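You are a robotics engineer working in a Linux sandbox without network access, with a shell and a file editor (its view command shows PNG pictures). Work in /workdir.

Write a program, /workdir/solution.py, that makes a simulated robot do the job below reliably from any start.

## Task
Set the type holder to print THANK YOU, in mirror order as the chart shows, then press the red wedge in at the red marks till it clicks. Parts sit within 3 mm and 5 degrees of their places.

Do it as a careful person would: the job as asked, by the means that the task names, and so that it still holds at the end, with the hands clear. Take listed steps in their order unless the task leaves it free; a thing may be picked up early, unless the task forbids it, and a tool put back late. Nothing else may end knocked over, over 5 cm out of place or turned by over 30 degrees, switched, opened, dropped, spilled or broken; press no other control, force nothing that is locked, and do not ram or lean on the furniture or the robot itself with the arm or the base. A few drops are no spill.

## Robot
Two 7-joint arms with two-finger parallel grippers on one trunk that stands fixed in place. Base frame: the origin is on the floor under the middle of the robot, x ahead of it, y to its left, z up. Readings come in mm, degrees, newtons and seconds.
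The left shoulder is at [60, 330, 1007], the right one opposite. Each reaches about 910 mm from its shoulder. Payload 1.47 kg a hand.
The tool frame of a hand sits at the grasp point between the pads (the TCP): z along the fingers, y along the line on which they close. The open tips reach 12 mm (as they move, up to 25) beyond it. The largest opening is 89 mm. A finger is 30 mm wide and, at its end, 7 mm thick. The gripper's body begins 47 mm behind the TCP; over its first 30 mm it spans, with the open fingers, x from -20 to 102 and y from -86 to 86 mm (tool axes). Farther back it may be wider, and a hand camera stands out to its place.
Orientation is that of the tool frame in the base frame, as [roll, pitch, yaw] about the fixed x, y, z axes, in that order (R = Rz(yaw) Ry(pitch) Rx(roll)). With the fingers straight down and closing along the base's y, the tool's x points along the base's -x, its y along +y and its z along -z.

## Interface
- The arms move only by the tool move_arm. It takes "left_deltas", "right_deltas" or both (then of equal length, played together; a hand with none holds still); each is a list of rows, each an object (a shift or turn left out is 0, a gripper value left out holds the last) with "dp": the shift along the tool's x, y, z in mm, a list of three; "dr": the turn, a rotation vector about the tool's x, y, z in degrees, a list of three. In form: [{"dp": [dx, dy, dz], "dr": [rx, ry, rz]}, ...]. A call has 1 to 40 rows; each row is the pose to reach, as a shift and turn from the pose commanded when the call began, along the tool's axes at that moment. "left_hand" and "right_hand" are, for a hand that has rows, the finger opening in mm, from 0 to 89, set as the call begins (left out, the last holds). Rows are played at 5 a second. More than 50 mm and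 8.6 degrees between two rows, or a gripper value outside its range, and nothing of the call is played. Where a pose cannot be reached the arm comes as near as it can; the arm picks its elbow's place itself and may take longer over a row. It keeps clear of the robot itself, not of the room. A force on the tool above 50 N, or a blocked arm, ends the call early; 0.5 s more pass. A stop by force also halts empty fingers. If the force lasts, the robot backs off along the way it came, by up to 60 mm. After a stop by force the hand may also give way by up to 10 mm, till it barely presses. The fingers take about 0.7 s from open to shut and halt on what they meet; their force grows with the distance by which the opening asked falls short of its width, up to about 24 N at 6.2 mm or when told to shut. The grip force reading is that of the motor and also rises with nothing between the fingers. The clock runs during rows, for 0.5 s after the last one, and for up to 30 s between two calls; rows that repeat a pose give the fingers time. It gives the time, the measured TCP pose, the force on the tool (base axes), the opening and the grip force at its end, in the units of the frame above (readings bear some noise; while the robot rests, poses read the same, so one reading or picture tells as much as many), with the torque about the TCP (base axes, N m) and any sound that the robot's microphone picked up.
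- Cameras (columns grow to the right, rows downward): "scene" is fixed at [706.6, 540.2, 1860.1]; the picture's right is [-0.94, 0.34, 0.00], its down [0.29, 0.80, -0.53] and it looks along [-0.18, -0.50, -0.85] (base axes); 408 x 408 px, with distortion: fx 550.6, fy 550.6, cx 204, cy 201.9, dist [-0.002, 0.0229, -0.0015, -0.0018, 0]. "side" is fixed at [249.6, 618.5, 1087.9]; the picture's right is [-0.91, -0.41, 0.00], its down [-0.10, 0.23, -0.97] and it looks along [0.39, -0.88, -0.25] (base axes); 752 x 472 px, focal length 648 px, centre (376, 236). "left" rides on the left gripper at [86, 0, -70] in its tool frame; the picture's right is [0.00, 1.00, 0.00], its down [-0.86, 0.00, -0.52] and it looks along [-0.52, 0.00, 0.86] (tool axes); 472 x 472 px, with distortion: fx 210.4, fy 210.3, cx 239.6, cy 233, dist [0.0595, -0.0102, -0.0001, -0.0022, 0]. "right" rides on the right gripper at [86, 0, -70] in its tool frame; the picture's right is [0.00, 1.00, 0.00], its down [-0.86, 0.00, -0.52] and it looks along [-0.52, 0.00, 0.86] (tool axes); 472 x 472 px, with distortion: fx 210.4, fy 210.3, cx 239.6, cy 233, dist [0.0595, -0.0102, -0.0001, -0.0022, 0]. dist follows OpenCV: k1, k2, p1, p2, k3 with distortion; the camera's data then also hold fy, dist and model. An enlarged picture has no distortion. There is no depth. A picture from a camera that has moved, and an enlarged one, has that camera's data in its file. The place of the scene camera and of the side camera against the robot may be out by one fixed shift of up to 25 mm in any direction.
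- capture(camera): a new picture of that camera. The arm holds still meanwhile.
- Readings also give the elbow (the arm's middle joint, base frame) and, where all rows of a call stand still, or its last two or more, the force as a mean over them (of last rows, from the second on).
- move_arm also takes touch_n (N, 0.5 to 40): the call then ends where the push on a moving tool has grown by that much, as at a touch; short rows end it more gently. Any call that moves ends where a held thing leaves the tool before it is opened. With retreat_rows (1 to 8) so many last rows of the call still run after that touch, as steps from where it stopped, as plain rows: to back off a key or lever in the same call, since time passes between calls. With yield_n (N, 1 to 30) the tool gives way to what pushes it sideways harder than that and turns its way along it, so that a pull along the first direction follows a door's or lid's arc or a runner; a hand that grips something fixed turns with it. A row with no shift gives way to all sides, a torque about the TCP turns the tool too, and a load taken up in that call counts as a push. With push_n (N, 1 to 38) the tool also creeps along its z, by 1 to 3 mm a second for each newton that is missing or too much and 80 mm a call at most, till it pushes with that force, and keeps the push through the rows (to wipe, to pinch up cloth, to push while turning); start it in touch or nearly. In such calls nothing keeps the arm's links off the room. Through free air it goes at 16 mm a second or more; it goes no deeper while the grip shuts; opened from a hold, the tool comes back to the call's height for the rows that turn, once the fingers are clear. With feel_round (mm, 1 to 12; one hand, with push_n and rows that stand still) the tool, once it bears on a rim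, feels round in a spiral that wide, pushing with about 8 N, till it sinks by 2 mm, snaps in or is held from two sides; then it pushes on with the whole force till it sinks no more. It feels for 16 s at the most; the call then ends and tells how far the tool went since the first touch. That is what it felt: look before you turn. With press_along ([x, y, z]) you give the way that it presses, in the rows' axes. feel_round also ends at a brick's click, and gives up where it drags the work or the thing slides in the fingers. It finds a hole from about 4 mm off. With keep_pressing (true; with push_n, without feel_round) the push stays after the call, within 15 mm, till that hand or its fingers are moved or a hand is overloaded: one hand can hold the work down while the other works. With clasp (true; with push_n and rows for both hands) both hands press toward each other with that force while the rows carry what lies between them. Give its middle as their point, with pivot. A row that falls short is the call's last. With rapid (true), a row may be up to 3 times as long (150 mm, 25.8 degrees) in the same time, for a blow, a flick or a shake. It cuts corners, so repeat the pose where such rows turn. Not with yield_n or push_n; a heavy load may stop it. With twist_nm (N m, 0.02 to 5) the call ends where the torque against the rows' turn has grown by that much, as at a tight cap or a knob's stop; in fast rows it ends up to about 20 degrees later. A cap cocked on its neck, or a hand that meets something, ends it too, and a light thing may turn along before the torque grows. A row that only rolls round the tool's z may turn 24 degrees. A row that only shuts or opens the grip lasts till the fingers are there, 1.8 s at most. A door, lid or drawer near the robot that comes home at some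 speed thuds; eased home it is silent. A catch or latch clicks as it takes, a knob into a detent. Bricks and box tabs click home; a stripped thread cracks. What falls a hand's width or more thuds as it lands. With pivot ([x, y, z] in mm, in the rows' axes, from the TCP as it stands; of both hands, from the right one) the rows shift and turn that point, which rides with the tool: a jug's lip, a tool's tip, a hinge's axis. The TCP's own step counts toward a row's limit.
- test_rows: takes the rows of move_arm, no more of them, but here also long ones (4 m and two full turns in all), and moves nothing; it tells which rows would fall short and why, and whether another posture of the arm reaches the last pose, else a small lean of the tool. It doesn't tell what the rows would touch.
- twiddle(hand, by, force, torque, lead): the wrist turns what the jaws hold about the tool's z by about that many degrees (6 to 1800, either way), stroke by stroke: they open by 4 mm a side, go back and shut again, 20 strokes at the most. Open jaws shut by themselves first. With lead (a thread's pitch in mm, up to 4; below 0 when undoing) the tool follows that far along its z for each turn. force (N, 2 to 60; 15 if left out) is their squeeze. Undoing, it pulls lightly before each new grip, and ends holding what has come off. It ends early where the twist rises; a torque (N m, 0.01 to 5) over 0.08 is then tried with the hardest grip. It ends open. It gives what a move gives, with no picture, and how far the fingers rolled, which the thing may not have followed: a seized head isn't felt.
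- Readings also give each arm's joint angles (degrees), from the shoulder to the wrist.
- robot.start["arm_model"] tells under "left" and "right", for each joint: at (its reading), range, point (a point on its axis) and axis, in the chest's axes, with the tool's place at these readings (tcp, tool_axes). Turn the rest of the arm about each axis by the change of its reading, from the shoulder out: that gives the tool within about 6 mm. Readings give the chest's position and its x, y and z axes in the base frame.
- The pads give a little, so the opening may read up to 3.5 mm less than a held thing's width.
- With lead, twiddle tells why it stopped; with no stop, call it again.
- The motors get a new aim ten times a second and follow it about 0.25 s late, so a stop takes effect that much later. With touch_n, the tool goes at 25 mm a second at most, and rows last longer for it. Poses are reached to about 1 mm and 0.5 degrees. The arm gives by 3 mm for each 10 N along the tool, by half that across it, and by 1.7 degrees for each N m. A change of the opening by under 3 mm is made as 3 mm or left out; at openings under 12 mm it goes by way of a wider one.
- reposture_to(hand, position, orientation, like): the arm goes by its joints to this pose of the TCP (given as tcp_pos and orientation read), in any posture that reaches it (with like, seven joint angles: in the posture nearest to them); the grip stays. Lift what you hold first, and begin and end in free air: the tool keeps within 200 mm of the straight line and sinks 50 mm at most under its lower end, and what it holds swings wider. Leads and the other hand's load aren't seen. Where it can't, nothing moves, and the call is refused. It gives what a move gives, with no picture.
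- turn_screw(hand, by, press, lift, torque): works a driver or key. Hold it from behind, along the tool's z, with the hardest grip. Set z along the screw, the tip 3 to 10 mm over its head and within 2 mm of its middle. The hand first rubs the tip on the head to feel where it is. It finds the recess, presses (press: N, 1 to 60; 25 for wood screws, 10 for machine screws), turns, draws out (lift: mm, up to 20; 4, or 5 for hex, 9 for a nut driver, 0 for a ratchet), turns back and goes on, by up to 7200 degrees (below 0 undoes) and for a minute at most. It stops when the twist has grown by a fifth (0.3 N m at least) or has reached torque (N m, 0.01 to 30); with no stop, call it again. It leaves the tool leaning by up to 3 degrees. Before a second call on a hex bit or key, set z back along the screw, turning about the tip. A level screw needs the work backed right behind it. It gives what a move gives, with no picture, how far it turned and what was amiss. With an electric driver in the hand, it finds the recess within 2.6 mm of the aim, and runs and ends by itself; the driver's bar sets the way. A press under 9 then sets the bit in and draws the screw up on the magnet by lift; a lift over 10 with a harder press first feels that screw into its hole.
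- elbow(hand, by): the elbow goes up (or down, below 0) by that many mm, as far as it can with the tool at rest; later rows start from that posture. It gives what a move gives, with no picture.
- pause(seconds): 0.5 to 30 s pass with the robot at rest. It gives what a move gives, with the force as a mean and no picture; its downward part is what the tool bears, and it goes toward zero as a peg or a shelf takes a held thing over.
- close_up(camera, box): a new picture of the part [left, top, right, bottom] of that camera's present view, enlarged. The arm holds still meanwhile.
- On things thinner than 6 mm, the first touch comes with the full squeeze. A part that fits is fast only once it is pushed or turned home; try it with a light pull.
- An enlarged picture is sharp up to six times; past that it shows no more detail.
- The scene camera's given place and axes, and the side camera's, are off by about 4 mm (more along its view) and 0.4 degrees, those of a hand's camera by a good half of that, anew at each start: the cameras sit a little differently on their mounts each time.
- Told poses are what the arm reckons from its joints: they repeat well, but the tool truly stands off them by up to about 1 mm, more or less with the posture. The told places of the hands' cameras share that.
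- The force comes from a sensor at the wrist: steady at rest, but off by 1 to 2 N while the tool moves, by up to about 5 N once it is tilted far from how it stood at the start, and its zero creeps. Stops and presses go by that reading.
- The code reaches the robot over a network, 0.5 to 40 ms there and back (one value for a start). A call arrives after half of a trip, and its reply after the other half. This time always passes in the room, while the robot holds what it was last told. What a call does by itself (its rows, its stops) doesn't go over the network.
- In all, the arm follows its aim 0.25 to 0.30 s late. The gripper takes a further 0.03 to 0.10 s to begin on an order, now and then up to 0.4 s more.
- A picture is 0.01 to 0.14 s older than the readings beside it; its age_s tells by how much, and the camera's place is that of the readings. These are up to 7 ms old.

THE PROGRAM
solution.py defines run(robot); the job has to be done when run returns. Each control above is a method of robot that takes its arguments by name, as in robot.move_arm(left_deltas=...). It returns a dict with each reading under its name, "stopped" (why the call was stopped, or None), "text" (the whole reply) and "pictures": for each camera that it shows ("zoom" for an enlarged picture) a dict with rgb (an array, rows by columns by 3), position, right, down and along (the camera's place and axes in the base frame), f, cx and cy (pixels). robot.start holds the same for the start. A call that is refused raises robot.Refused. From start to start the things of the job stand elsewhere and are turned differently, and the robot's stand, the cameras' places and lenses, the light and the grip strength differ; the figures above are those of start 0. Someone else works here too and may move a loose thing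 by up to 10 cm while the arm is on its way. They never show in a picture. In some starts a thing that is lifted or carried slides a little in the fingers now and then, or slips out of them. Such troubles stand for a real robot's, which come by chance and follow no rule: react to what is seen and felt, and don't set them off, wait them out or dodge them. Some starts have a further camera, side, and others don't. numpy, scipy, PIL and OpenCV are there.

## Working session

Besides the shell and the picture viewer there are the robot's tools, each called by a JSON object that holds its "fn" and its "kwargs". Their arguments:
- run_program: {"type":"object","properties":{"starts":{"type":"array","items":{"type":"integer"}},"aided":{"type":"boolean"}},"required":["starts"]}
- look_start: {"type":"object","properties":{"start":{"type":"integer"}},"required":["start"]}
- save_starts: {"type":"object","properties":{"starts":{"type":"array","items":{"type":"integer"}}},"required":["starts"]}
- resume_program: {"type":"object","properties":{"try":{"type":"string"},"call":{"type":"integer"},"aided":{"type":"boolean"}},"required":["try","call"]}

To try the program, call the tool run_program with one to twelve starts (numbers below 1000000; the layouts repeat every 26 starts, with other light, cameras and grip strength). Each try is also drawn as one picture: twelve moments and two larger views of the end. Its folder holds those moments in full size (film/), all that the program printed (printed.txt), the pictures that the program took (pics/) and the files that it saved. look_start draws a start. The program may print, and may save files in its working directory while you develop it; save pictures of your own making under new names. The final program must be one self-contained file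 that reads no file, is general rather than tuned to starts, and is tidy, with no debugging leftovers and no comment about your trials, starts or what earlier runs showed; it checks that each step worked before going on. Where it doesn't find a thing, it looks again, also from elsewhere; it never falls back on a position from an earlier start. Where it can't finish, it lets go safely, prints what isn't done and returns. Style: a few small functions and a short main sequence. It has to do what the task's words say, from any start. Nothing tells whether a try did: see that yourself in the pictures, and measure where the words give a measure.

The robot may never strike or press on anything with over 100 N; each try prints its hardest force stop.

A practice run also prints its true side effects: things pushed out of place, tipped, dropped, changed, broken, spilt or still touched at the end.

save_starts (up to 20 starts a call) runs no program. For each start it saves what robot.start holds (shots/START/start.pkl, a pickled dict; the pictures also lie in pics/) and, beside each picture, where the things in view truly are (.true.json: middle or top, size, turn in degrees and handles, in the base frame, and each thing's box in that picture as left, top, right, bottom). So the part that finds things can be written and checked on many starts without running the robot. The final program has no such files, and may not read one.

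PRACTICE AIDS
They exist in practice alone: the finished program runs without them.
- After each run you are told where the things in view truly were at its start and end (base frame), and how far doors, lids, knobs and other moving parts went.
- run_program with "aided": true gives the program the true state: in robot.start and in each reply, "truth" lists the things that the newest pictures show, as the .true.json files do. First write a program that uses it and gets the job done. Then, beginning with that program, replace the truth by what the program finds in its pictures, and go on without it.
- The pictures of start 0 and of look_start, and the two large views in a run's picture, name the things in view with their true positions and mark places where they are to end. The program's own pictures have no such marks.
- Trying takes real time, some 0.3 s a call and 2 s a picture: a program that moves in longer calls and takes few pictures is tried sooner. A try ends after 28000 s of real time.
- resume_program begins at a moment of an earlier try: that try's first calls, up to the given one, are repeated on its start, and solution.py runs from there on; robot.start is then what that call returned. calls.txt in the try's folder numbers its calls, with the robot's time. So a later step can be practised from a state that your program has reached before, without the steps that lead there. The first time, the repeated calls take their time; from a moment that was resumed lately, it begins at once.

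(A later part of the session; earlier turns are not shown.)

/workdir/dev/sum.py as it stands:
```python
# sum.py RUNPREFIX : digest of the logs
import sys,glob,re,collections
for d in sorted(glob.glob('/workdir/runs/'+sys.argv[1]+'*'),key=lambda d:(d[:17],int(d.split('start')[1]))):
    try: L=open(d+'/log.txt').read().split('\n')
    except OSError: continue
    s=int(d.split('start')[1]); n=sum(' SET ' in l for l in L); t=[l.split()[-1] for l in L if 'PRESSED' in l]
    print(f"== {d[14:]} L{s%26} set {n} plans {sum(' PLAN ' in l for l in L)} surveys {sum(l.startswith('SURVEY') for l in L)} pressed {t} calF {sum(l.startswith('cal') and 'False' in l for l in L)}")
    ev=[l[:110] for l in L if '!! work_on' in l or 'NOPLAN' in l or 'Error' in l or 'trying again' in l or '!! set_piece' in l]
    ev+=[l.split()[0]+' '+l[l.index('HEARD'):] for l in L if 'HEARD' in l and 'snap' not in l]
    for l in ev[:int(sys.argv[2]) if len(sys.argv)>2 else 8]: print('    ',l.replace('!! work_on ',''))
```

{"fn": "run_program", "kwargs": {"starts": [36,37,38,39,40,41,42,43]}}

```text
start 36: the program ran to its end; ended at 945 s after 602 calls; force stops 0; side effects: none; picture: runs/024_start36/film.png
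truly, at the start (base frame, mm): flower block middle [581.0, -247.0, 748.0], turned -3.0 degrees; letter u block middle [657.0, 72.0, 762.0], turned 134.0 degrees; letter o block middle [571.0, -196.0, 753.0], turned -81.0 degrees; letter y block middle [577.0, -20.0, 751.0], turned 115.0 degrees; heart block middle [775.0, -398.0, 762.0], turned -127.0 degrees; letter k block middle [627.0, -119.0, 762.0], turned -173.0 degrees; letter n block middle [588.0, -391.0, 748.0], turned 159.0 degrees; letter a block middle [580.0, -73.0, 753.0], turned -148.0 degrees; letter h block middle [607.0, -469.0, 753.0], turned 10.0 degrees; letter t block middle [736.0, 111.0, 762.0], turned 105.0 degrees; flower block middle [771.0, -354.0, 762.0], turned 117.0 degrees; red wedge middle [770.0, -311.0, 755.0], turned -77.0 degrees; cream washer middle [592.0, 210.0, 758.0], turned -90.0 degrees; cream washer middle [592.0, 270.0, 758.0], turned -90.0 degrees; type holder middle [681.0, -155.0, 761.0], turned -90.0 degrees
truly, at the end (base frame, mm): flower block middle [681.0, -227.0, 776.0], turned 90.0 degrees; letter u block middle [681.0, -84.0, 776.0], turned -90.0 degrees; letter o block middle [681.0, -100.0, 776.0], turned -90.0 degrees; letter y block middle [681.0, -116.0, 776.0], turned -90.0 degrees; heart block middle [681.0, -132.0, 776.0], turned -90.0 degrees; letter k block middle [681.0, -148.0, 776.0], turned -90.0 degrees; letter n block middle [681.0, -164.0, 776.0], turned -90.0 degrees; letter a block middle [681.0, -179.0, 776.0], turned -90.0 degrees; letter h block middle [681.0, -195.0, 776.0], turned -90.0 degrees; letter t block middle [681.0, -211.0, 776.0], turned -90.0 degrees; flower block middle [681.0, -68.0, 776.0], turned 90.0 degrees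; red wedge middle [681.0, -243.0, 775.0], turned 90.0 degrees; spacer strip middle [578.0, 399.0, 758.0], turned -90.0 degrees; cream washer middle [592.0, 270.0, 758.0], turned -90.0 degrees; spacer strip middle [622.0, 399.0, 758.0], turned -90.0 degrees; spacer strip middle [578.0, 551.0, 758.0], turned -90.0 degrees
The line is set and the wedge has clicked.

start 37: the program ran to its end; ended at 861 s after 525 calls; force stops 0; side effects: none; picture: runs/024_start37/film.png
truly, at the start (base frame, mm): flower block middle [713.0, -386.0, 762.0], turned -55.0 degrees; letter u block middle [557.0, -95.0, 762.0], turned 150.0 degrees; letter o block middle [585.0, -223.0, 762.0], turned -174.0 degrees; letter y block middle [521.0, -186.0, 753.0], turned -143.0 degrees; heart block middle [632.0, -416.0, 762.0], turned -102.0 degrees; letter k block middle [771.0, 59.0, 762.0], turned -17.0 degrees; letter n block middle [670.0, -430.0, 762.0], turned 107.0 degrees; letter a block middle [577.0, -57.0, 762.0], turned -72.0 degrees; letter h block middle [736.0, -426.0, 762.0], turned -136.0 degrees; letter t block middle [747.0, 100.0, 762.0], turned -62.0 degrees; flower block middle [789.0, -337.0, 762.0], turned -103.0 degrees; red wedge middle [666.0, -322.0, 755.0], turned 170.0 degrees; cream washer middle [542.0, 210.0, 758.0], turned -90.0 degrees; letter e block middle [646.0, 97.0, 762.0], turned -90.0 degrees; letter s block middle [646.0, 1.0, 762.0], turned -90.0 degrees; cream washer middle [542.0, 270.0, 758.0], turned -90.0 degrees
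truly, at the end (base frame, mm): flower block middle [631.0, -227.0, 776.0], turned -90.0 degrees; letter u block middle [631.0, -84.0, 776.0], turned -90.0 degrees; letter o block middle [631.0, -100.0, 776.0], turned -90.0 degrees; letter y block middle [631.0, -116.0, 776.0], turned -90.0 degrees; heart block middle [631.0, -132.0, 776.0], turned -90.0 degrees; letter k block middle [631.0, -148.0, 776.0], turned -90.0 degrees; letter n block middle [631.0, -164.0, 776.0], turned -90.0 degrees; letter a block middle [631.0, -179.0, 776.0], turned -90.0 degrees; letter h block middle [631.0, -195.0, 776.0], turned -90.0 degrees; letter t block middle [631.0, -211.0, 776.0], turned -90.0 degrees; flower block middle [631.0, -68.0, 776.0], turned -90.0 degrees; red wedge middle [631.0, -243.0, 775.0], turned 90.0 degrees; spacer strip middle [528.0, 399.0, 758.0], turned -90.0 degrees; spacer strip middle [572.0, 399.0, 758.0], turned -90.0 degrees; cream washer middle [542.0, 270.0, 758.0], turned -90.0 degrees; spacer strip middle [528.0, 551.0, 758.0], turned -90.0 degrees
The line is set and the wedge has clicked.

start 38: the program ran to its end; ended at 935 s after 573 calls; force stops 0; side effects: none; picture: runs/024_start38/film.png
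truly, at the start (base frame, mm): flower block middle [621.0, -461.0, 748.0], turned 42.0 degrees; letter u block middle [681.0, -94.0, 762.0], turned 107.0 degrees; letter o block middle [517.0, -232.0, 753.0], turned -5.0 degrees; letter y block middle [700.0, 81.0, 762.0], turned -93.0 degrees; heart block middle [530.0, -374.0, 753.0], turned 92.0 degrees; letter k block middle [682.0, -210.0, 762.0], turned 135.0 degrees; letter n block middle [688.0, -272.0, 762.0], turned 167.0 degrees; letter a block middle [528.0, -101.0, 753.0], turned -76.0 degrees; letter h block middle [726.0, -487.0, 753.0], turned 9.0 degrees; letter t block middle [565.0, -197.0, 762.0], turned 167.0 degrees; flower block middle [533.0, -325.0, 748.0], turned -142.0 degrees; red wedge middle [557.0, -282.0, 755.0], turned 168.0 degrees; cream washer middle [542.0, 210.0, 758.0], turned -90.0 degrees; letter s block middle [646.0, 1.0, 762.0], turned -90.0 degrees; letter e block middle [646.0, 97.0, 762.0], turned -90.0 degrees; cream washer middle [542.0, 270.0, 758.0], turned -90.0 degrees
truly, at the end (base frame, mm): flower block middle [631.0, -227.0, 776.0], turned -90.0 degrees; letter u block middle [631.0, -84.0, 776.0], turned -90.0 degrees; letter o block middle [631.0, -100.0, 776.0], turned -90.0 degrees; letter y block middle [631.0, -116.0, 776.0], turned -90.0 degrees; heart block middle [631.0, -132.0, 776.0], turned -90.0 degrees; letter k block middle [631.0, -148.0, 776.0], turned -90.0 degrees; letter n block middle [631.0, -164.0, 776.0], turned -90.0 degrees; letter a block middle [631.0, -179.0, 776.0], turned -90.0 degrees; letter h block middle [631.0, -195.0, 776.0], turned -90.0 degrees; letter t block middle [631.0, -211.0, 776.0], turned -90.0 degrees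; flower block middle [631.0, -68.0, 776.0], turned 90.0 degrees; red wedge middle [631.0, -243.0, 775.0], turned 90.0 degrees; spacer strip middle [528.0, 399.0, 758.0], turned -90.0 degrees; spacer strip middle [572.0, 399.0, 758.0], turned -90.0 degrees; cream washer middle [542.0, 270.0, 758.0], turned -90.0 degrees; spacer strip middle [528.0, 551.0, 758.0], turned -90.0 degrees
The line is set and the wedge has clicked.

start 39: the program ran to its end; ended at 831 s after 526 calls; force stops 0; side effects: none; picture: runs/024_start39/film.png
truly, at the start (base frame, mm): flower block middle [656.0, -434.0, 753.0], turned -18.0 degrees; letter u block middle [808.0, 198.0, 753.0], turned -125.0 degrees; letter o block middle [529.0, -381.0, 753.0], turned 105.0 degrees; letter y block middle [527.0, -194.0, 753.0], turned -103.0 degrees; heart block middle [694.0, -312.0, 762.0], turned 171.0 degrees; letter k block middle [761.0, 82.0, 762.0], turned -107.0 degrees; letter n block middle [520.0, -330.0, 753.0], turned 65.0 degrees; letter a block middle [536.0, 38.0, 753.0], turned -136.0 degrees; letter h block middle [516.0, -259.0, 753.0], turned 20.0 degrees; letter t block middle [520.0, 129.0, 753.0], turned -110.0 degrees; flower block middle [699.0, -439.0, 753.0], turned -115.0 degrees; red wedge middle [610.0, -309.0, 755.0], turned -55.0 degrees; letter s block middle [646.0, 51.0, 762.0], turned -90.0 degrees; cream washer middle [542.0, 260.0, 758.0], turned -90.0 degrees; letter e block middle [646.0, 147.0, 762.0], turned -90.0 degrees; type holder middle [631.0, -105.0, 761.0], turned -90.0 degrees
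truly, at the end (base frame, mm): flower block middle [631.0, -18.0, 776.0], turned -90.0 degrees; letter u block middle [631.0, -34.0, 776.0], turned -90.0 degrees; letter o block middle [631.0, -50.0, 776.0], turned -90.0 degrees; letter y block middle [631.0, -66.0, 776.0], turned -90.0 degrees; heart block middle [631.0, -82.0, 776.0], turned -90.0 degrees; letter k block middle [631.0, -98.0, 776.0], turned -90.0 degrees; letter n block middle [631.0, -114.0, 776.0], turned -90.0 degrees; letter a block middle [631.0, -130.0, 776.0], turned -90.0 degrees; letter h block middle [631.0, -145.0, 776.0], turned -90.0 degrees; letter t block middle [631.0, -161.0, 776.0], turned -90.0 degrees; flower block middle [631.0, -177.0, 776.0], turned -90.0 degrees; red wedge middle [631.0, -193.0, 775.0], turned 90.0 degrees; spacer strip middle [528.0, 449.0, 758.0], turned -90.0 degrees; cream washer middle [542.0, 320.0, 758.0], turned -90.0 degrees; cream washer middle [542.0, 260.0, 758.0], turned -90.0 degrees; spacer strip middle [572.0, 449.0, 758.0], turned -90.0 degrees
The line is set and the wedge has clicked.

start 40: the program ran to its end; ended at 726 s after 471 calls; force stops 0; side effects: none; picture: runs/024_start40/film.png
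truly, at the start (base frame, mm): flower block middle [288.0, -510.0, 753.0], turned 125.0 degrees; letter u block middle [579.0, -361.0, 762.0], turned 18.0 degrees; letter o block middle [393.0, -761.0, 762.0], turned 30.0 degrees; letter y block middle [528.0, -303.0, 753.0], turned -26.0 degrees; heart block middle [266.0, -652.0, 762.0], turned 60.0 degrees; letter k block middle [371.0, -495.0, 762.0], turned -154.0 degrees; letter n block middle [388.0, -437.0, 748.0], turned 125.0 degrees; letter a block middle [648.0, -459.0, 762.0], turned -149.0 degrees; letter h block middle [348.0, -785.0, 762.0], turned 0.0 degrees; letter t block middle [426.0, -400.0, 753.0], turned 61.0 degrees; flower block middle [216.0, -653.0, 762.0], turned -20.0 degrees; red wedge middle [328.0, -479.0, 746.0], turned 161.0 degrees; type holder middle [443.0, -520.0, 761.0], turned -135.0 degrees; type board middle [475.0, -552.0, 747.0], turned -135.0 degrees; cream washer middle [638.0, -199.0, 758.0], turned -135.0 degrees
truly, at the end (base frame, mm): flower block middle [505.0, -459.0, 776.0], turned 45.0 degrees; letter u block middle [493.0, -470.0, 776.0], turned -135.0 degrees; letter o block middle [482.0, -481.0, 776.0], turned -135.0 degrees; letter y block middle [471.0, -493.0, 776.0], turned -135.0 degrees; heart block middle [459.0, -504.0, 776.0], turned -135.0 degrees; letter k block middle [448.0, -515.0, 776.0], turned -135.0 degrees; letter n block middle [437.0, -527.0, 776.0], turned -135.0 degrees; letter a block middle [426.0, -538.0, 776.0], turned -135.0 degrees; letter h block middle [415.0, -549.0, 776.0], turned -135.0 degrees; letter t block middle [403.0, -560.0, 776.0], turned -135.0 degrees; flower block middle [392.0, -571.0, 776.0], turned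 -135.0 degrees; red wedge middle [381.0, -582.0, 775.0], turned 45.0 degrees; letter s block middle [564.0, -420.0, 762.0], turned -135.0 degrees; type holder middle [443.0, -520.0, 761.0], turned -135.0 degrees; letter e block middle [632.0, -353.0, 762.0], turned -135.0 degrees; cream washer middle [638.0, -199.0, 758.0], turned -135.0 degrees
The line is set and the wedge has clicked.

start 41: the program ran to its end; ended at 902 s after 581 calls; force stops 0; side effects: none; picture: runs/024_start41/film.png
truly, at the start (base frame, mm): flower block middle [607.0, -463.0, 762.0], turned 158.0 degrees; letter u block middle [533.0, -359.0, 748.0], turned -137.0 degrees; letter o block middle [517.0, -244.0, 753.0], turned 80.0 degrees; letter y block middle [515.0, 18.0, 753.0], turned -97.0 degrees; heart block middle [663.0, -471.0, 762.0], turned -127.0 degrees; letter k block middle [678.0, -224.0, 762.0], turned 77.0 degrees; letter n block middle [509.0, -296.0, 753.0], turned -2.0 degrees; letter a block middle [772.0, -50.0, 762.0], turned -143.0 degrees; letter h block middle [680.0, -290.0, 762.0], turned -49.0 degrees; letter t block middle [575.0, 98.0, 754.0], turned 7.0 degrees; flower block middle [520.0, -486.0, 753.0], turned -144.0 degrees; red wedge middle [716.0, -449.0, 755.0], turned -109.0 degrees; cream washer middle [542.0, 160.0, 758.0], turned -90.0 degrees; letter e block middle [646.0, 47.0, 762.0], turned -90.0 degrees; letter s block middle [646.0, -49.0, 762.0], turned -90.0 degrees; cream washer middle [542.0, 220.0, 758.0], turned -90.0 degrees
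truly, at the end (base frame, mm): flower block middle [631.0, -118.0, 776.0], turned -90.0 degrees; letter u block middle [631.0, -134.0, 776.0], turned -90.0 degrees; letter o block middle [632.0, -150.0, 776.0], turned -90.0 degrees; letter y block middle [631.0, -166.0, 776.0], turned -90.0 degrees; heart block middle [632.0, -182.0, 776.0], turned -90.0 degrees; letter k block middle [632.0, -198.0, 776.0], turned -90.0 degrees; letter n block middle [632.0, -214.0, 776.0], turned -90.0 degrees; letter a block middle [631.0, -230.0, 776.0], turned -90.0 degrees; letter h block middle [631.0, -245.0, 776.0], turned -90.0 degrees; letter t block middle [632.0, -261.0, 776.0], turned -90.0 degrees; flower block middle [632.0, -278.0, 776.0], turned 90.0 degrees; red wedge middle [631.0, -293.0, 775.0], turned 91.0 degrees; spacer strip middle [528.0, 349.0, 758.0], turned -90.0 degrees; spacer strip middle [572.0, 349.0, 758.0], turned -90.0 degrees; spacer strip middle [572.0, 501.0, 758.0], turned -90.0 degrees; cream washer middle [542.0, 220.0, 758.0], turned -90.0 degrees
The line is set and the wedge has clicked.

start 42: the program ran to its end; ended at 973 s after 597 calls; force stops 0; side effects: none; picture: runs/024_start42/film.png
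truly, at the start (base frame, mm): flower block middle [574.0, -3.0, 748.0], turned 51.0 degrees; letter u block middle [731.0, -213.0, 762.0], turned -62.0 degrees; letter o block middle [624.0, -219.0, 762.0], turned 47.0 degrees; letter y block middle [573.0, 91.0, 753.0], turned -30.0 degrees; heart block middle [678.0, -378.0, 762.0], turned 77.0 degrees; letter k block middle [632.0, 201.0, 755.0], turned -22.0 degrees; letter n block middle [715.0, -281.0, 762.0], turned -70.0 degrees; letter a block middle [552.0, -64.0, 753.0], turned 75.0 degrees; letter h block middle [671.0, -427.0, 753.0], turned -69.0 degrees; letter t block middle [719.0, 107.0, 762.0], turned 83.0 degrees; flower block middle [610.0, -431.0, 753.0], turned 123.0 degrees; red wedge middle [557.0, -183.0, 746.0], turned -44.0 degrees; cream washer middle [592.0, 260.0, 758.0], turned -90.0 degrees; cream washer middle [592.0, 320.0, 758.0], turned -90.0 degrees; letter e block middle [696.0, 147.0, 762.0], turned -90.0 degrees; letter s block middle [696.0, 51.0, 762.0], turned -90.0 degrees
truly, at the end (base frame, mm): flower block middle [682.0, -177.0, 776.0], turned -90.0 degrees; letter u block middle [681.0, -34.0, 776.0], turned -90.0 degrees; letter o block middle [681.0, -50.0, 776.0], turned -90.0 degrees; letter y block middle [681.0, -66.0, 776.0], turned -90.0 degrees; heart block middle [681.0, -82.0, 776.0], turned -90.0 degrees; letter k block middle [681.0, -98.0, 776.0], turned -90.0 degrees; letter n block middle [681.0, -114.0, 776.0], turned -90.0 degrees; letter a block middle [681.0, -129.0, 776.0], turned -90.0 degrees; letter h block middle [681.0, -145.0, 776.0], turned -90.0 degrees; letter t block middle [681.0, -161.0, 776.0], turned -90.0 degrees; flower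 block middle [682.0, -18.0, 776.0], turned -90.0 degrees; red wedge middle [681.0, -193.0, 775.0], turned -89.0 degrees; spacer strip middle [578.0, 449.0, 758.0], turned -90.0 degrees; cream washer middle [592.0, 320.0, 758.0], turned -90.0 degrees; cream washer middle [592.0, 260.0, 758.0], turned -90.0 degrees; spacer strip middle [622.0, 449.0, 758.0], turned -90.0 degrees
The line is set and the wedge has clicked.

start 43: the program ran to its end; ended at 826 s after 542 calls; force stops 0; side effects: none; picture: runs/024_start43/film.png
truly, at the start (base frame, mm): flower block middle [714.0, -435.0, 753.0], turned 114.0 degrees; letter u block middle [800.0, 58.0, 762.0], turned 10.0 degrees; letter o block middle [737.0, -359.0, 762.0], turned 40.0 degrees; letter y block middle [633.0, -122.0, 762.0], turned -89.0 degrees; heart block middle [619.0, 18.0, 762.0], turned -92.0 degrees; letter k block middle [568.0, 33.0, 753.0], turned 136.0 degrees; letter n block middle [575.0, -244.0, 753.0], turned -109.0 degrees; letter a block middle [873.0, 50.0, 748.0], turned 153.0 degrees; letter h block middle [636.0, -270.0, 762.0], turned 16.0 degrees; letter t block middle [567.0, 128.0, 753.0], turned 29.0 degrees; flower block middle [581.0, -79.0, 753.0], turned -180.0 degrees; red wedge middle [608.0, -164.0, 755.0], turned -174.0 degrees; letter s block middle [696.0, 51.0, 762.0], turned -90.0 degrees; letter e block middle [696.0, 147.0, 762.0], turned -90.0 degrees; type holder middle [681.0, -105.0, 761.0], turned -90.0 degrees; cream washer middle [592.0, 260.0, 758.0], turned -90.0 degrees
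truly, at the end (base frame, mm): flower block middle [681.0, -177.0, 776.0], turned -90.0 degrees; letter u block middle [681.0, -34.0, 776.0], turned -90.0 degrees; letter o block middle [681.0, -50.0, 776.0], turned -90.0 degrees; letter y block middle [681.0, -66.0, 776.0], turned -90.0 degrees; heart block middle [681.0, -82.0, 776.0], turned -90.0 degrees; letter k block middle [681.0, -98.0, 776.0], turned -90.0 degrees; letter n block middle [681.0, -114.0, 776.0], turned -90.0 degrees; letter a block middle [681.0, -129.0, 776.0], turned -90.0 degrees; letter h block middle [681.0, -145.0, 776.0], turned -90.0 degrees; letter t block middle [681.0, -161.0, 776.0], turned -90.0 degrees; flower block middle [681.0, -18.0, 776.0], turned 90.0 degrees; red wedge middle [681.0, -193.0, 775.0], turned 91.0 degrees; spacer strip middle [578.0, 449.0, 758.0], turned -90.0 degrees; cream washer middle [592.0, 320.0, 758.0], turned -90.0 degrees; cream washer middle [592.0, 260.0, 758.0], turned -90.0 degrees; spacer strip middle [622.0, 449.0, 758.0], turned -90.0 degrees
The line is set and the wedge has clicked.
```

```bash
cd /workdir; python3 dev/sum.py $(ls runs | tail -1 | cut -c1-3) 7
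```

```text
== 024_start36 L10 set 12 plans 21 surveys 1 pressed ['939.7'] calF 0
     515 a piece is not well in the fingers
== 024_start37 L11 set 12 plans 19 surveys 1 pressed ['856.1'] calF 0
     114 stopped in row 11 (right hand): the force on the tool changed by as much as was asked; the comm
     418 stopped (right hand): the held thing left the tool; the commanded pose is now the measured one
== 024_start38 L12 set 12 plans 20 surveys 2 pressed ['929.9'] calF 0
     140 stopped (right hand): the held thing left the tool; the commanded pose is now the measured one
== 024_start39 L13 set 12 plans 18 surveys 1 pressed ['826.0'] calF 0
     385 a piece is not where it was
== 024_start40 L14 set 12 plans 15 surveys 1 pressed ['720.5'] calF 3
     425 a move was refused: it found no way there; nothing moved
== 024_start41 L15 set 12 plans 19 surveys 1 pressed ['896.7'] calF 3
     105 the fingers have no room
     539 a piece is not where it was
== 024_start42 L16 set 12 plans 19 surveys 3 pressed ['967.6'] calF 1
     511 stopped (right hand): the held thing left the tool; the commanded pose is now the measured one
== 024_start43 L17 set 12 plans 16 surveys 2 pressed ['820.7'] calF 0
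     337 a piece is not where it was
```

```bash
cd /workdir && ls src dev && wc -l src/*.py solution.py && cat dev/build.sh && cat src/a_geom.py src/b_parts.py src/c_view.py
```

```text
dev:
base.py
build.sh
cal1.pkl
cal1.py
ctx.sh
e1.py
e2.py
e3.py
e4.py
e5.py
ed.py
f1.py
keep.py
kin.py
lay.py
lib.py
m.py
mont.py
o1.py
plan1.py
show.py
showcal.py
smoke.py
sum.py
summ.py
t1.py
t10.pkl
t10.py
t11.py
t12.py
t13.py
t14.py
t15.py
t16.py
t17.py
t18.py
t19.py
t2.py
t20.py
t21.py
t22.py
t23.py
t24.py
t25.py
t26.py
t3.py
t4.py
t5.py
t6.py
t7.py
t8.py
t9.py
truth.py
util.py
why.py
x_collect.py
x_log.py
x_probe.py

src:
a_geom.py
b_parts.py
c_view.py
d_arm.py
e_find.py
f_read.py
g_bench.py
h_plan.py
i_handle.py
   115 src/a_geom.py
    40 src/b_parts.py
   106 src/c_view.py
   214 src/d_arm.py
    99 src/e_find.py
    48 src/f_read.py
   182 src/g_bench.py
   118 src/h_plan.py
   223 src/i_handle.py
  1215 solution.py
  2360 total
#!/bin/bash
cd /workdir; cat src/[a-z]_*.py "$@" > solution.py; python3 -c "import ast;ast.parse(open('solution.py').read())"; wc -l solution.py
"""Set the type holder to print THANK YOU and lock the line with the red wedge.

Lengths are mm, angles degrees, poses 4x4 matrices in the base frame. A piece's frame sits at its
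middle, with x along the line of type and z toward its printing face (the wedge: toward its head).
The holder's frame sits at the middle of its top, with x toward the red marks.
"""
import functools
import itertools

import cv2
import numpy as np
from numpy.linalg import inv, norm
from scipy.spatial import ConvexHull
from scipy.spatial.transform import Rotation


class Trouble(Exception):
    """A step did not work."""


# ---------------------------------------------------------------- geometry

def frame(axes, origin):
    T = np.eye(4)
    T[:3, :3], T[:3, 3] = axes, origin
    return T


def pose(x=0, y=0, z=0, yaw=0, pitch=0, roll=0):
    return frame(Rotation.from_euler('xyz', [roll, pitch, yaw], degrees=True).as_matrix(), [x, y, z])


def apply(T, points):
    return np.asarray(points, float) @ T[:3, :3].T + T[:3, 3]


def unit(v):
    return v / (norm(v, axis=-1, keepdims=True) + 1e-9)


def turn_of(T):
    return Rotation.from_matrix(T[:3, :3]).as_rotvec(degrees=True)


def yaw_of(T):
    return np.degrees(np.arctan2(T[1, 0], T[0, 0]))


def apart(A, B):
    """The distance and the angle between two poses."""
    return norm(A[:3, 3] - B[:3, 3]), norm(turn_of(inv(A) @ B))


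def agree(A, B, distance, angle):
    return all(np.less(apart(A, B), (distance, angle)))


def grid(*ticks):
    return np.array(list(itertools.product(*ticks)), float)


def spread(low, high, step):
    return np.linspace(low, high, int(np.ceil(norm(np.subtract(high, low)) / step)) + 1)


def skin(spans, step):
    """Points all over the surface of a box."""
    points = grid(*(spread(low, high, step) for low, high in spans))
    return points[np.isclose(points[:, :, None], spans).any((1, 2))]


class Solid:
    """A convex body, given by its corners."""

    def __init__(self, *corners):
        self.corners = np.vstack(corners)
        self.planes = np.unique(ConvexHull(self.corners).equations.round(6), axis=0)

    def moved(self, T):
        return Solid(apply(T, self.corners))

    def heights(self, points):
        """How far the points lie outside each face."""
        return points @ self.planes[:, :3].T + self.planes[:, 3]

    def distance(self, points):
        return self.heights(points).max(-1)

    def hides(self, eye, points):
        """Whether the lines of sight to the points pass through the body."""
        first, last = self.heights(eye) + 0.05, self.heights(points) + 0.05
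        crossing = first / (first - last + 1e-9)
        enters = np.where(first > last, crossing, 0).max(-1)
        leaves = np.where(first < last, crossing, 1).min(-1)
        return np.maximum(enters, 0) < np.minimum(leaves, 1)

    def edges(self):
        """Points along the edges, each with its edge's direction."""
        on_face, rows = abs(self.heights(self.corners)) < 0.01, []
        for a, b in itertools.combinations(on_face.T, 2):
            if (a & b).sum() == 2:
                start, end = self.corners[a & b]
                rows += [(point, unit(end - start)) for point in spread(start, end, 1.5)[1:-1]]
        return np.array(rows)


def box(*spans):
    return Solid(grid(*spans))


def outline(solids, eye):
    """The edge points of a group of solids that can be seen from the eye."""
    edges = np.vstack([solid.edges for solid in solids])
    return edges[~np.any([solid.hides(eye, edges[:, 0]) for solid in solids], axis=0)]


# ---------------------------------------------------------------- the parts

HOLDER_TOP = 773
BOARD_TOP, TABLE_TOP, CHANNEL_FLOOR = -24, -33, -10
BOARD = box((-280, 280), (-75, 165), (TABLE_TOP, BOARD_TOP))
HOLDER = box((-104, 104), (-21, 21), (BOARD_TOP, 0))
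HOLDER_WALLS = [box((-104, 104), (-21, 21), (BOARD_TOP, CHANNEL_FLOOR)),
                *(box((-104, 104), span, (BOARD_TOP, 0)) for span in ((-21, -11.4), (11.4, 21))),
                *(box(span, (-21, 21), (BOARD_TOP, 0)) for span in ((-104, -94), (94, 104)))]
RED_MARKS = [box((82, 102), (side * 13.7, side * 20.7), (-1, 0.1)) for side in (-1, 1)]
HOLDER_RIM = np.vstack([solid.edges[solid.edges[:, 0, 2] > -0.01] for solid in (HOLDER, *RED_MARKS)])
CHART = Solid(grid((-125, 125), (80, 160), [BOARD_TOP]), grid((-125, 125), [160], [58]))
TABLE = box((-900, 366), (-146, 259), (-100, TABLE_TOP))
NEIGHBOUR = [box((-900, -323), (-125, 215), (TABLE_TOP, -15)), box((-900, -338), (-110, 200), (TABLE_TOP, -8)),
             box((-900, -425), (100, 259), (TABLE_TOP, 260))]
WALLS = [box((375, 900), (-900, 900), (-800, 900)), box((-900, 900), (268, 900), (-800, 900))]
DOWNWARD = pose(roll=180)


class Shape:
    """A kind of loose piece: its size, and its solids, of which the last is the brightly coloured one."""

    def __init__(self, size, *solids):
        self.size, self.solids = np.array(size), solids
        self.hull = Solid(*(solid.corners for solid in solids))
        self.points = np.vstack([self.hull.corners, self.hull.edges[::2, 0]])

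    def outline(self, eye):
        return outline(self.solids, eye)


BLOCK = Shape((16, 22, 27), box((-7.8, 7.8), (-10.85, 10.85), (-13.4, 10.4)), box((-7, 7), (-10, 10), (10.2, 13.5)))
WEDGE = Shape((12, 22, 24), Solid(grid((-6, 6), (-11, 11), (-5, 11.6)), grid((-3.5, 3.5), (-10, 10), [-12])))

LINE = ['flower', 'U', 'O', 'Y', 'heart', 'K', 'N', 'A', 'H', 'T', 'flower']
SIGNS = sorted({*LINE, 'E', 'R', 'S'})
SLOTS = [pose(-86 + 16 * index, 0, CHANNEL_FLOOR + 13.5) for index in range(len(LINE))]
WEDGE_SLOT = pose(88, 0, CHANNEL_FLOOR + 12)


# ---------------------------------------------------------------- pictures

class View:
    """An enlarged picture, in log colours, with its camera's pose."""

    def __init__(self, picture, correction=np.eye(4)):
        self.colours = np.log(cv2.GaussianBlur(picture['rgb'].astype(np.float32), (0, 0), 0.8) + 6)
        self.axes = np.array([picture['right'], picture['down'], picture['along']]) @ correction[:3, :3].T
        self.eye = apply(correction, picture['position'])
        self.focal, self.centre = picture['f'], np.array([picture['cx'], picture['cy']])

    def pixels(self, points):
        local = (points - self.eye) @ self.axes.T
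        return self.centre + self.focal * local[..., :2] / np.maximum(local[..., 2:], 1e-3)

    def scale(self, point):
        """Pixels to the millimetre at a point."""
        return self.focal / ((point - self.eye) @ self.axes[2])

    def shows(self, points):
        pixels = self.pixels(points)
        return ((pixels > 2) & (pixels < self.colours.shape[0] - 3)).all(-1)

    def on_level(self, pixel, height):
        ray = np.append((pixel - self.centre) / self.focal, 1) @ self.axes
        return self.eye + ray * (height - self.eye[2]) / ray[2]

    def sample(self, points):
        """The colours at a table of points."""
        return cv2.remap(self.colours, self.pixels(points).astype(np.float32), None, cv2.INTER_LINEAR,
                         borderMode=cv2.BORDER_REPLICATE)

    def flatten(self, T, xs, ys):
        """The picture as it would lie on the xy plane of the frame T."""
        return self.sample(apply(T, np.dstack(np.broadcast_arrays(xs[None, :], ys[:, None], 0))))


def warmth(colours):
    return colours[..., 0] - colours[..., 2]


def redness(colours):
    """Below zero for wood, near zero for grey and for the printing pads, far above for red."""
    return colours[..., 0] - 2 * colours[..., 1] + colours[..., 2]


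def edge_offsets(view, points, along, reach):
    """For points on edges: the way across the edge, how far that way the colours step, and how clearly."""
    across, offsets = unit(np.cross(points - view.eye, along)), np.linspace(-reach, reach, 21)
    probes, half = points[:, None] + offsets[:, None] * across[:, None], max(0.3, reach / 6) * across[:, None]
    steps = norm(sum(view.sample(probes + slide + half) - view.sample(probes + slide - half)
                     for slide in np.multiply.outer((-0.5, 0, 0.5), along[:, None])), axis=-1) / 3
    peaks = (steps / (steps.max(1, keepdims=True) + 1e-6) * np.exp(-0.5 * (offsets / reach) ** 2)) ** 12
    return across, peaks @ offsets / (peaks.sum(1) + 1e-12), np.minimum(np.ptp(steps, axis=1) / 0.12, 1)


def fit_edges(view, edges_from, T, freedoms, reaches, blinds=()):
    """Pull a model onto the edges in a view. Returns the share of its edges that were found, and its pose.

    edges_from(eye) gives the model's edge points that face the eye, and the blinds may hide some of these.
    The rows of freedoms are the motions (shift, turn) that the model may make.
    """
    for reach in reaches:
        edges = edges_from(apply(inv(T), view.eye))
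        points = apply(T, edges[:, 0])
        seen = np.all([view.shows(points), *(~blind.hides(view.eye, points) for blind in blinds)], axis=0)
        if seen.sum() < 20:
            return 0, T
        across, offsets, weights = edge_offsets(view, points[seen], edges[seen, 1] @ T[:3, :3].T, reach)
        rows, motion = np.hstack([across, np.cross(points[seen] - T[:3, 3], across)]) @ freedoms.T, np.zeros(len(freedoms))
        for scale in (1, 0.7, 0.5):
            trust = weights / (1 + ((offsets - rows @ motion) / (scale * reach)) ** 2) ** 2
            motion = np.linalg.solve((rows.T * trust) @ rows + 0.05 * np.eye(len(motion)), (rows.T * trust) @ offsets)
        shift, turn = np.split(motion @ freedoms, 2)
        T = frame(Rotation.from_rotvec(turn).as_matrix() @ T[:3, :3], T[:3, 3] + shift)
    return trust.mean(), T


def best(scored):
    return max(scored, key=lambda entry: entry[0])


GOOD_FIT = 0.6
SLIDING, TUMBLING = np.eye(6)[[0, 1, 5]], np.eye(6)[[0, 1, 3, 4, 5]]


def shifts_and_turn(axis):
    return np.vstack([np.eye(6)[:3], np.append((0, 0, 0), axis)])


def match_holder(view, guess, reach, step, yaws):
    """Search a picture for the holder's colours: grey on wood, with two red marks. Returns a score and a pose."""
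    xs, ys = np.arange(-124, 125, step), np.arange(-44, 45, step)
    plan = np.dstack(np.broadcast_arrays(xs[None, :], ys[:, None], -0.5))
    model = np.where((HOLDER.distance(plan) < 0)[..., None], (0.2, 0), (1, -0.3))
    model[np.any([mark.distance(plan) < 0 for mark in RED_MARKS], axis=0)] = (1.2, 1.2)
    found = []
    for yaw in yaws:
        T = guess @ pose(yaw=yaw)
        colours = view.flatten(T, np.arange(-124 - reach, 125 + reach, step), np.arange(-44 - reach, 45 + reach, step))
        tones = np.dstack([warmth(colours), redness(colours)]).clip(-0.5, 1.2)
        _, score, _, place = cv2.minMaxLoc(cv2.matchTemplate(tones, model.astype(np.float32), cv2.TM_CCOEFF_NORMED))
        found.append((score, T @ pose(*(np.array(place) * step - reach))))
    return best(found)
```

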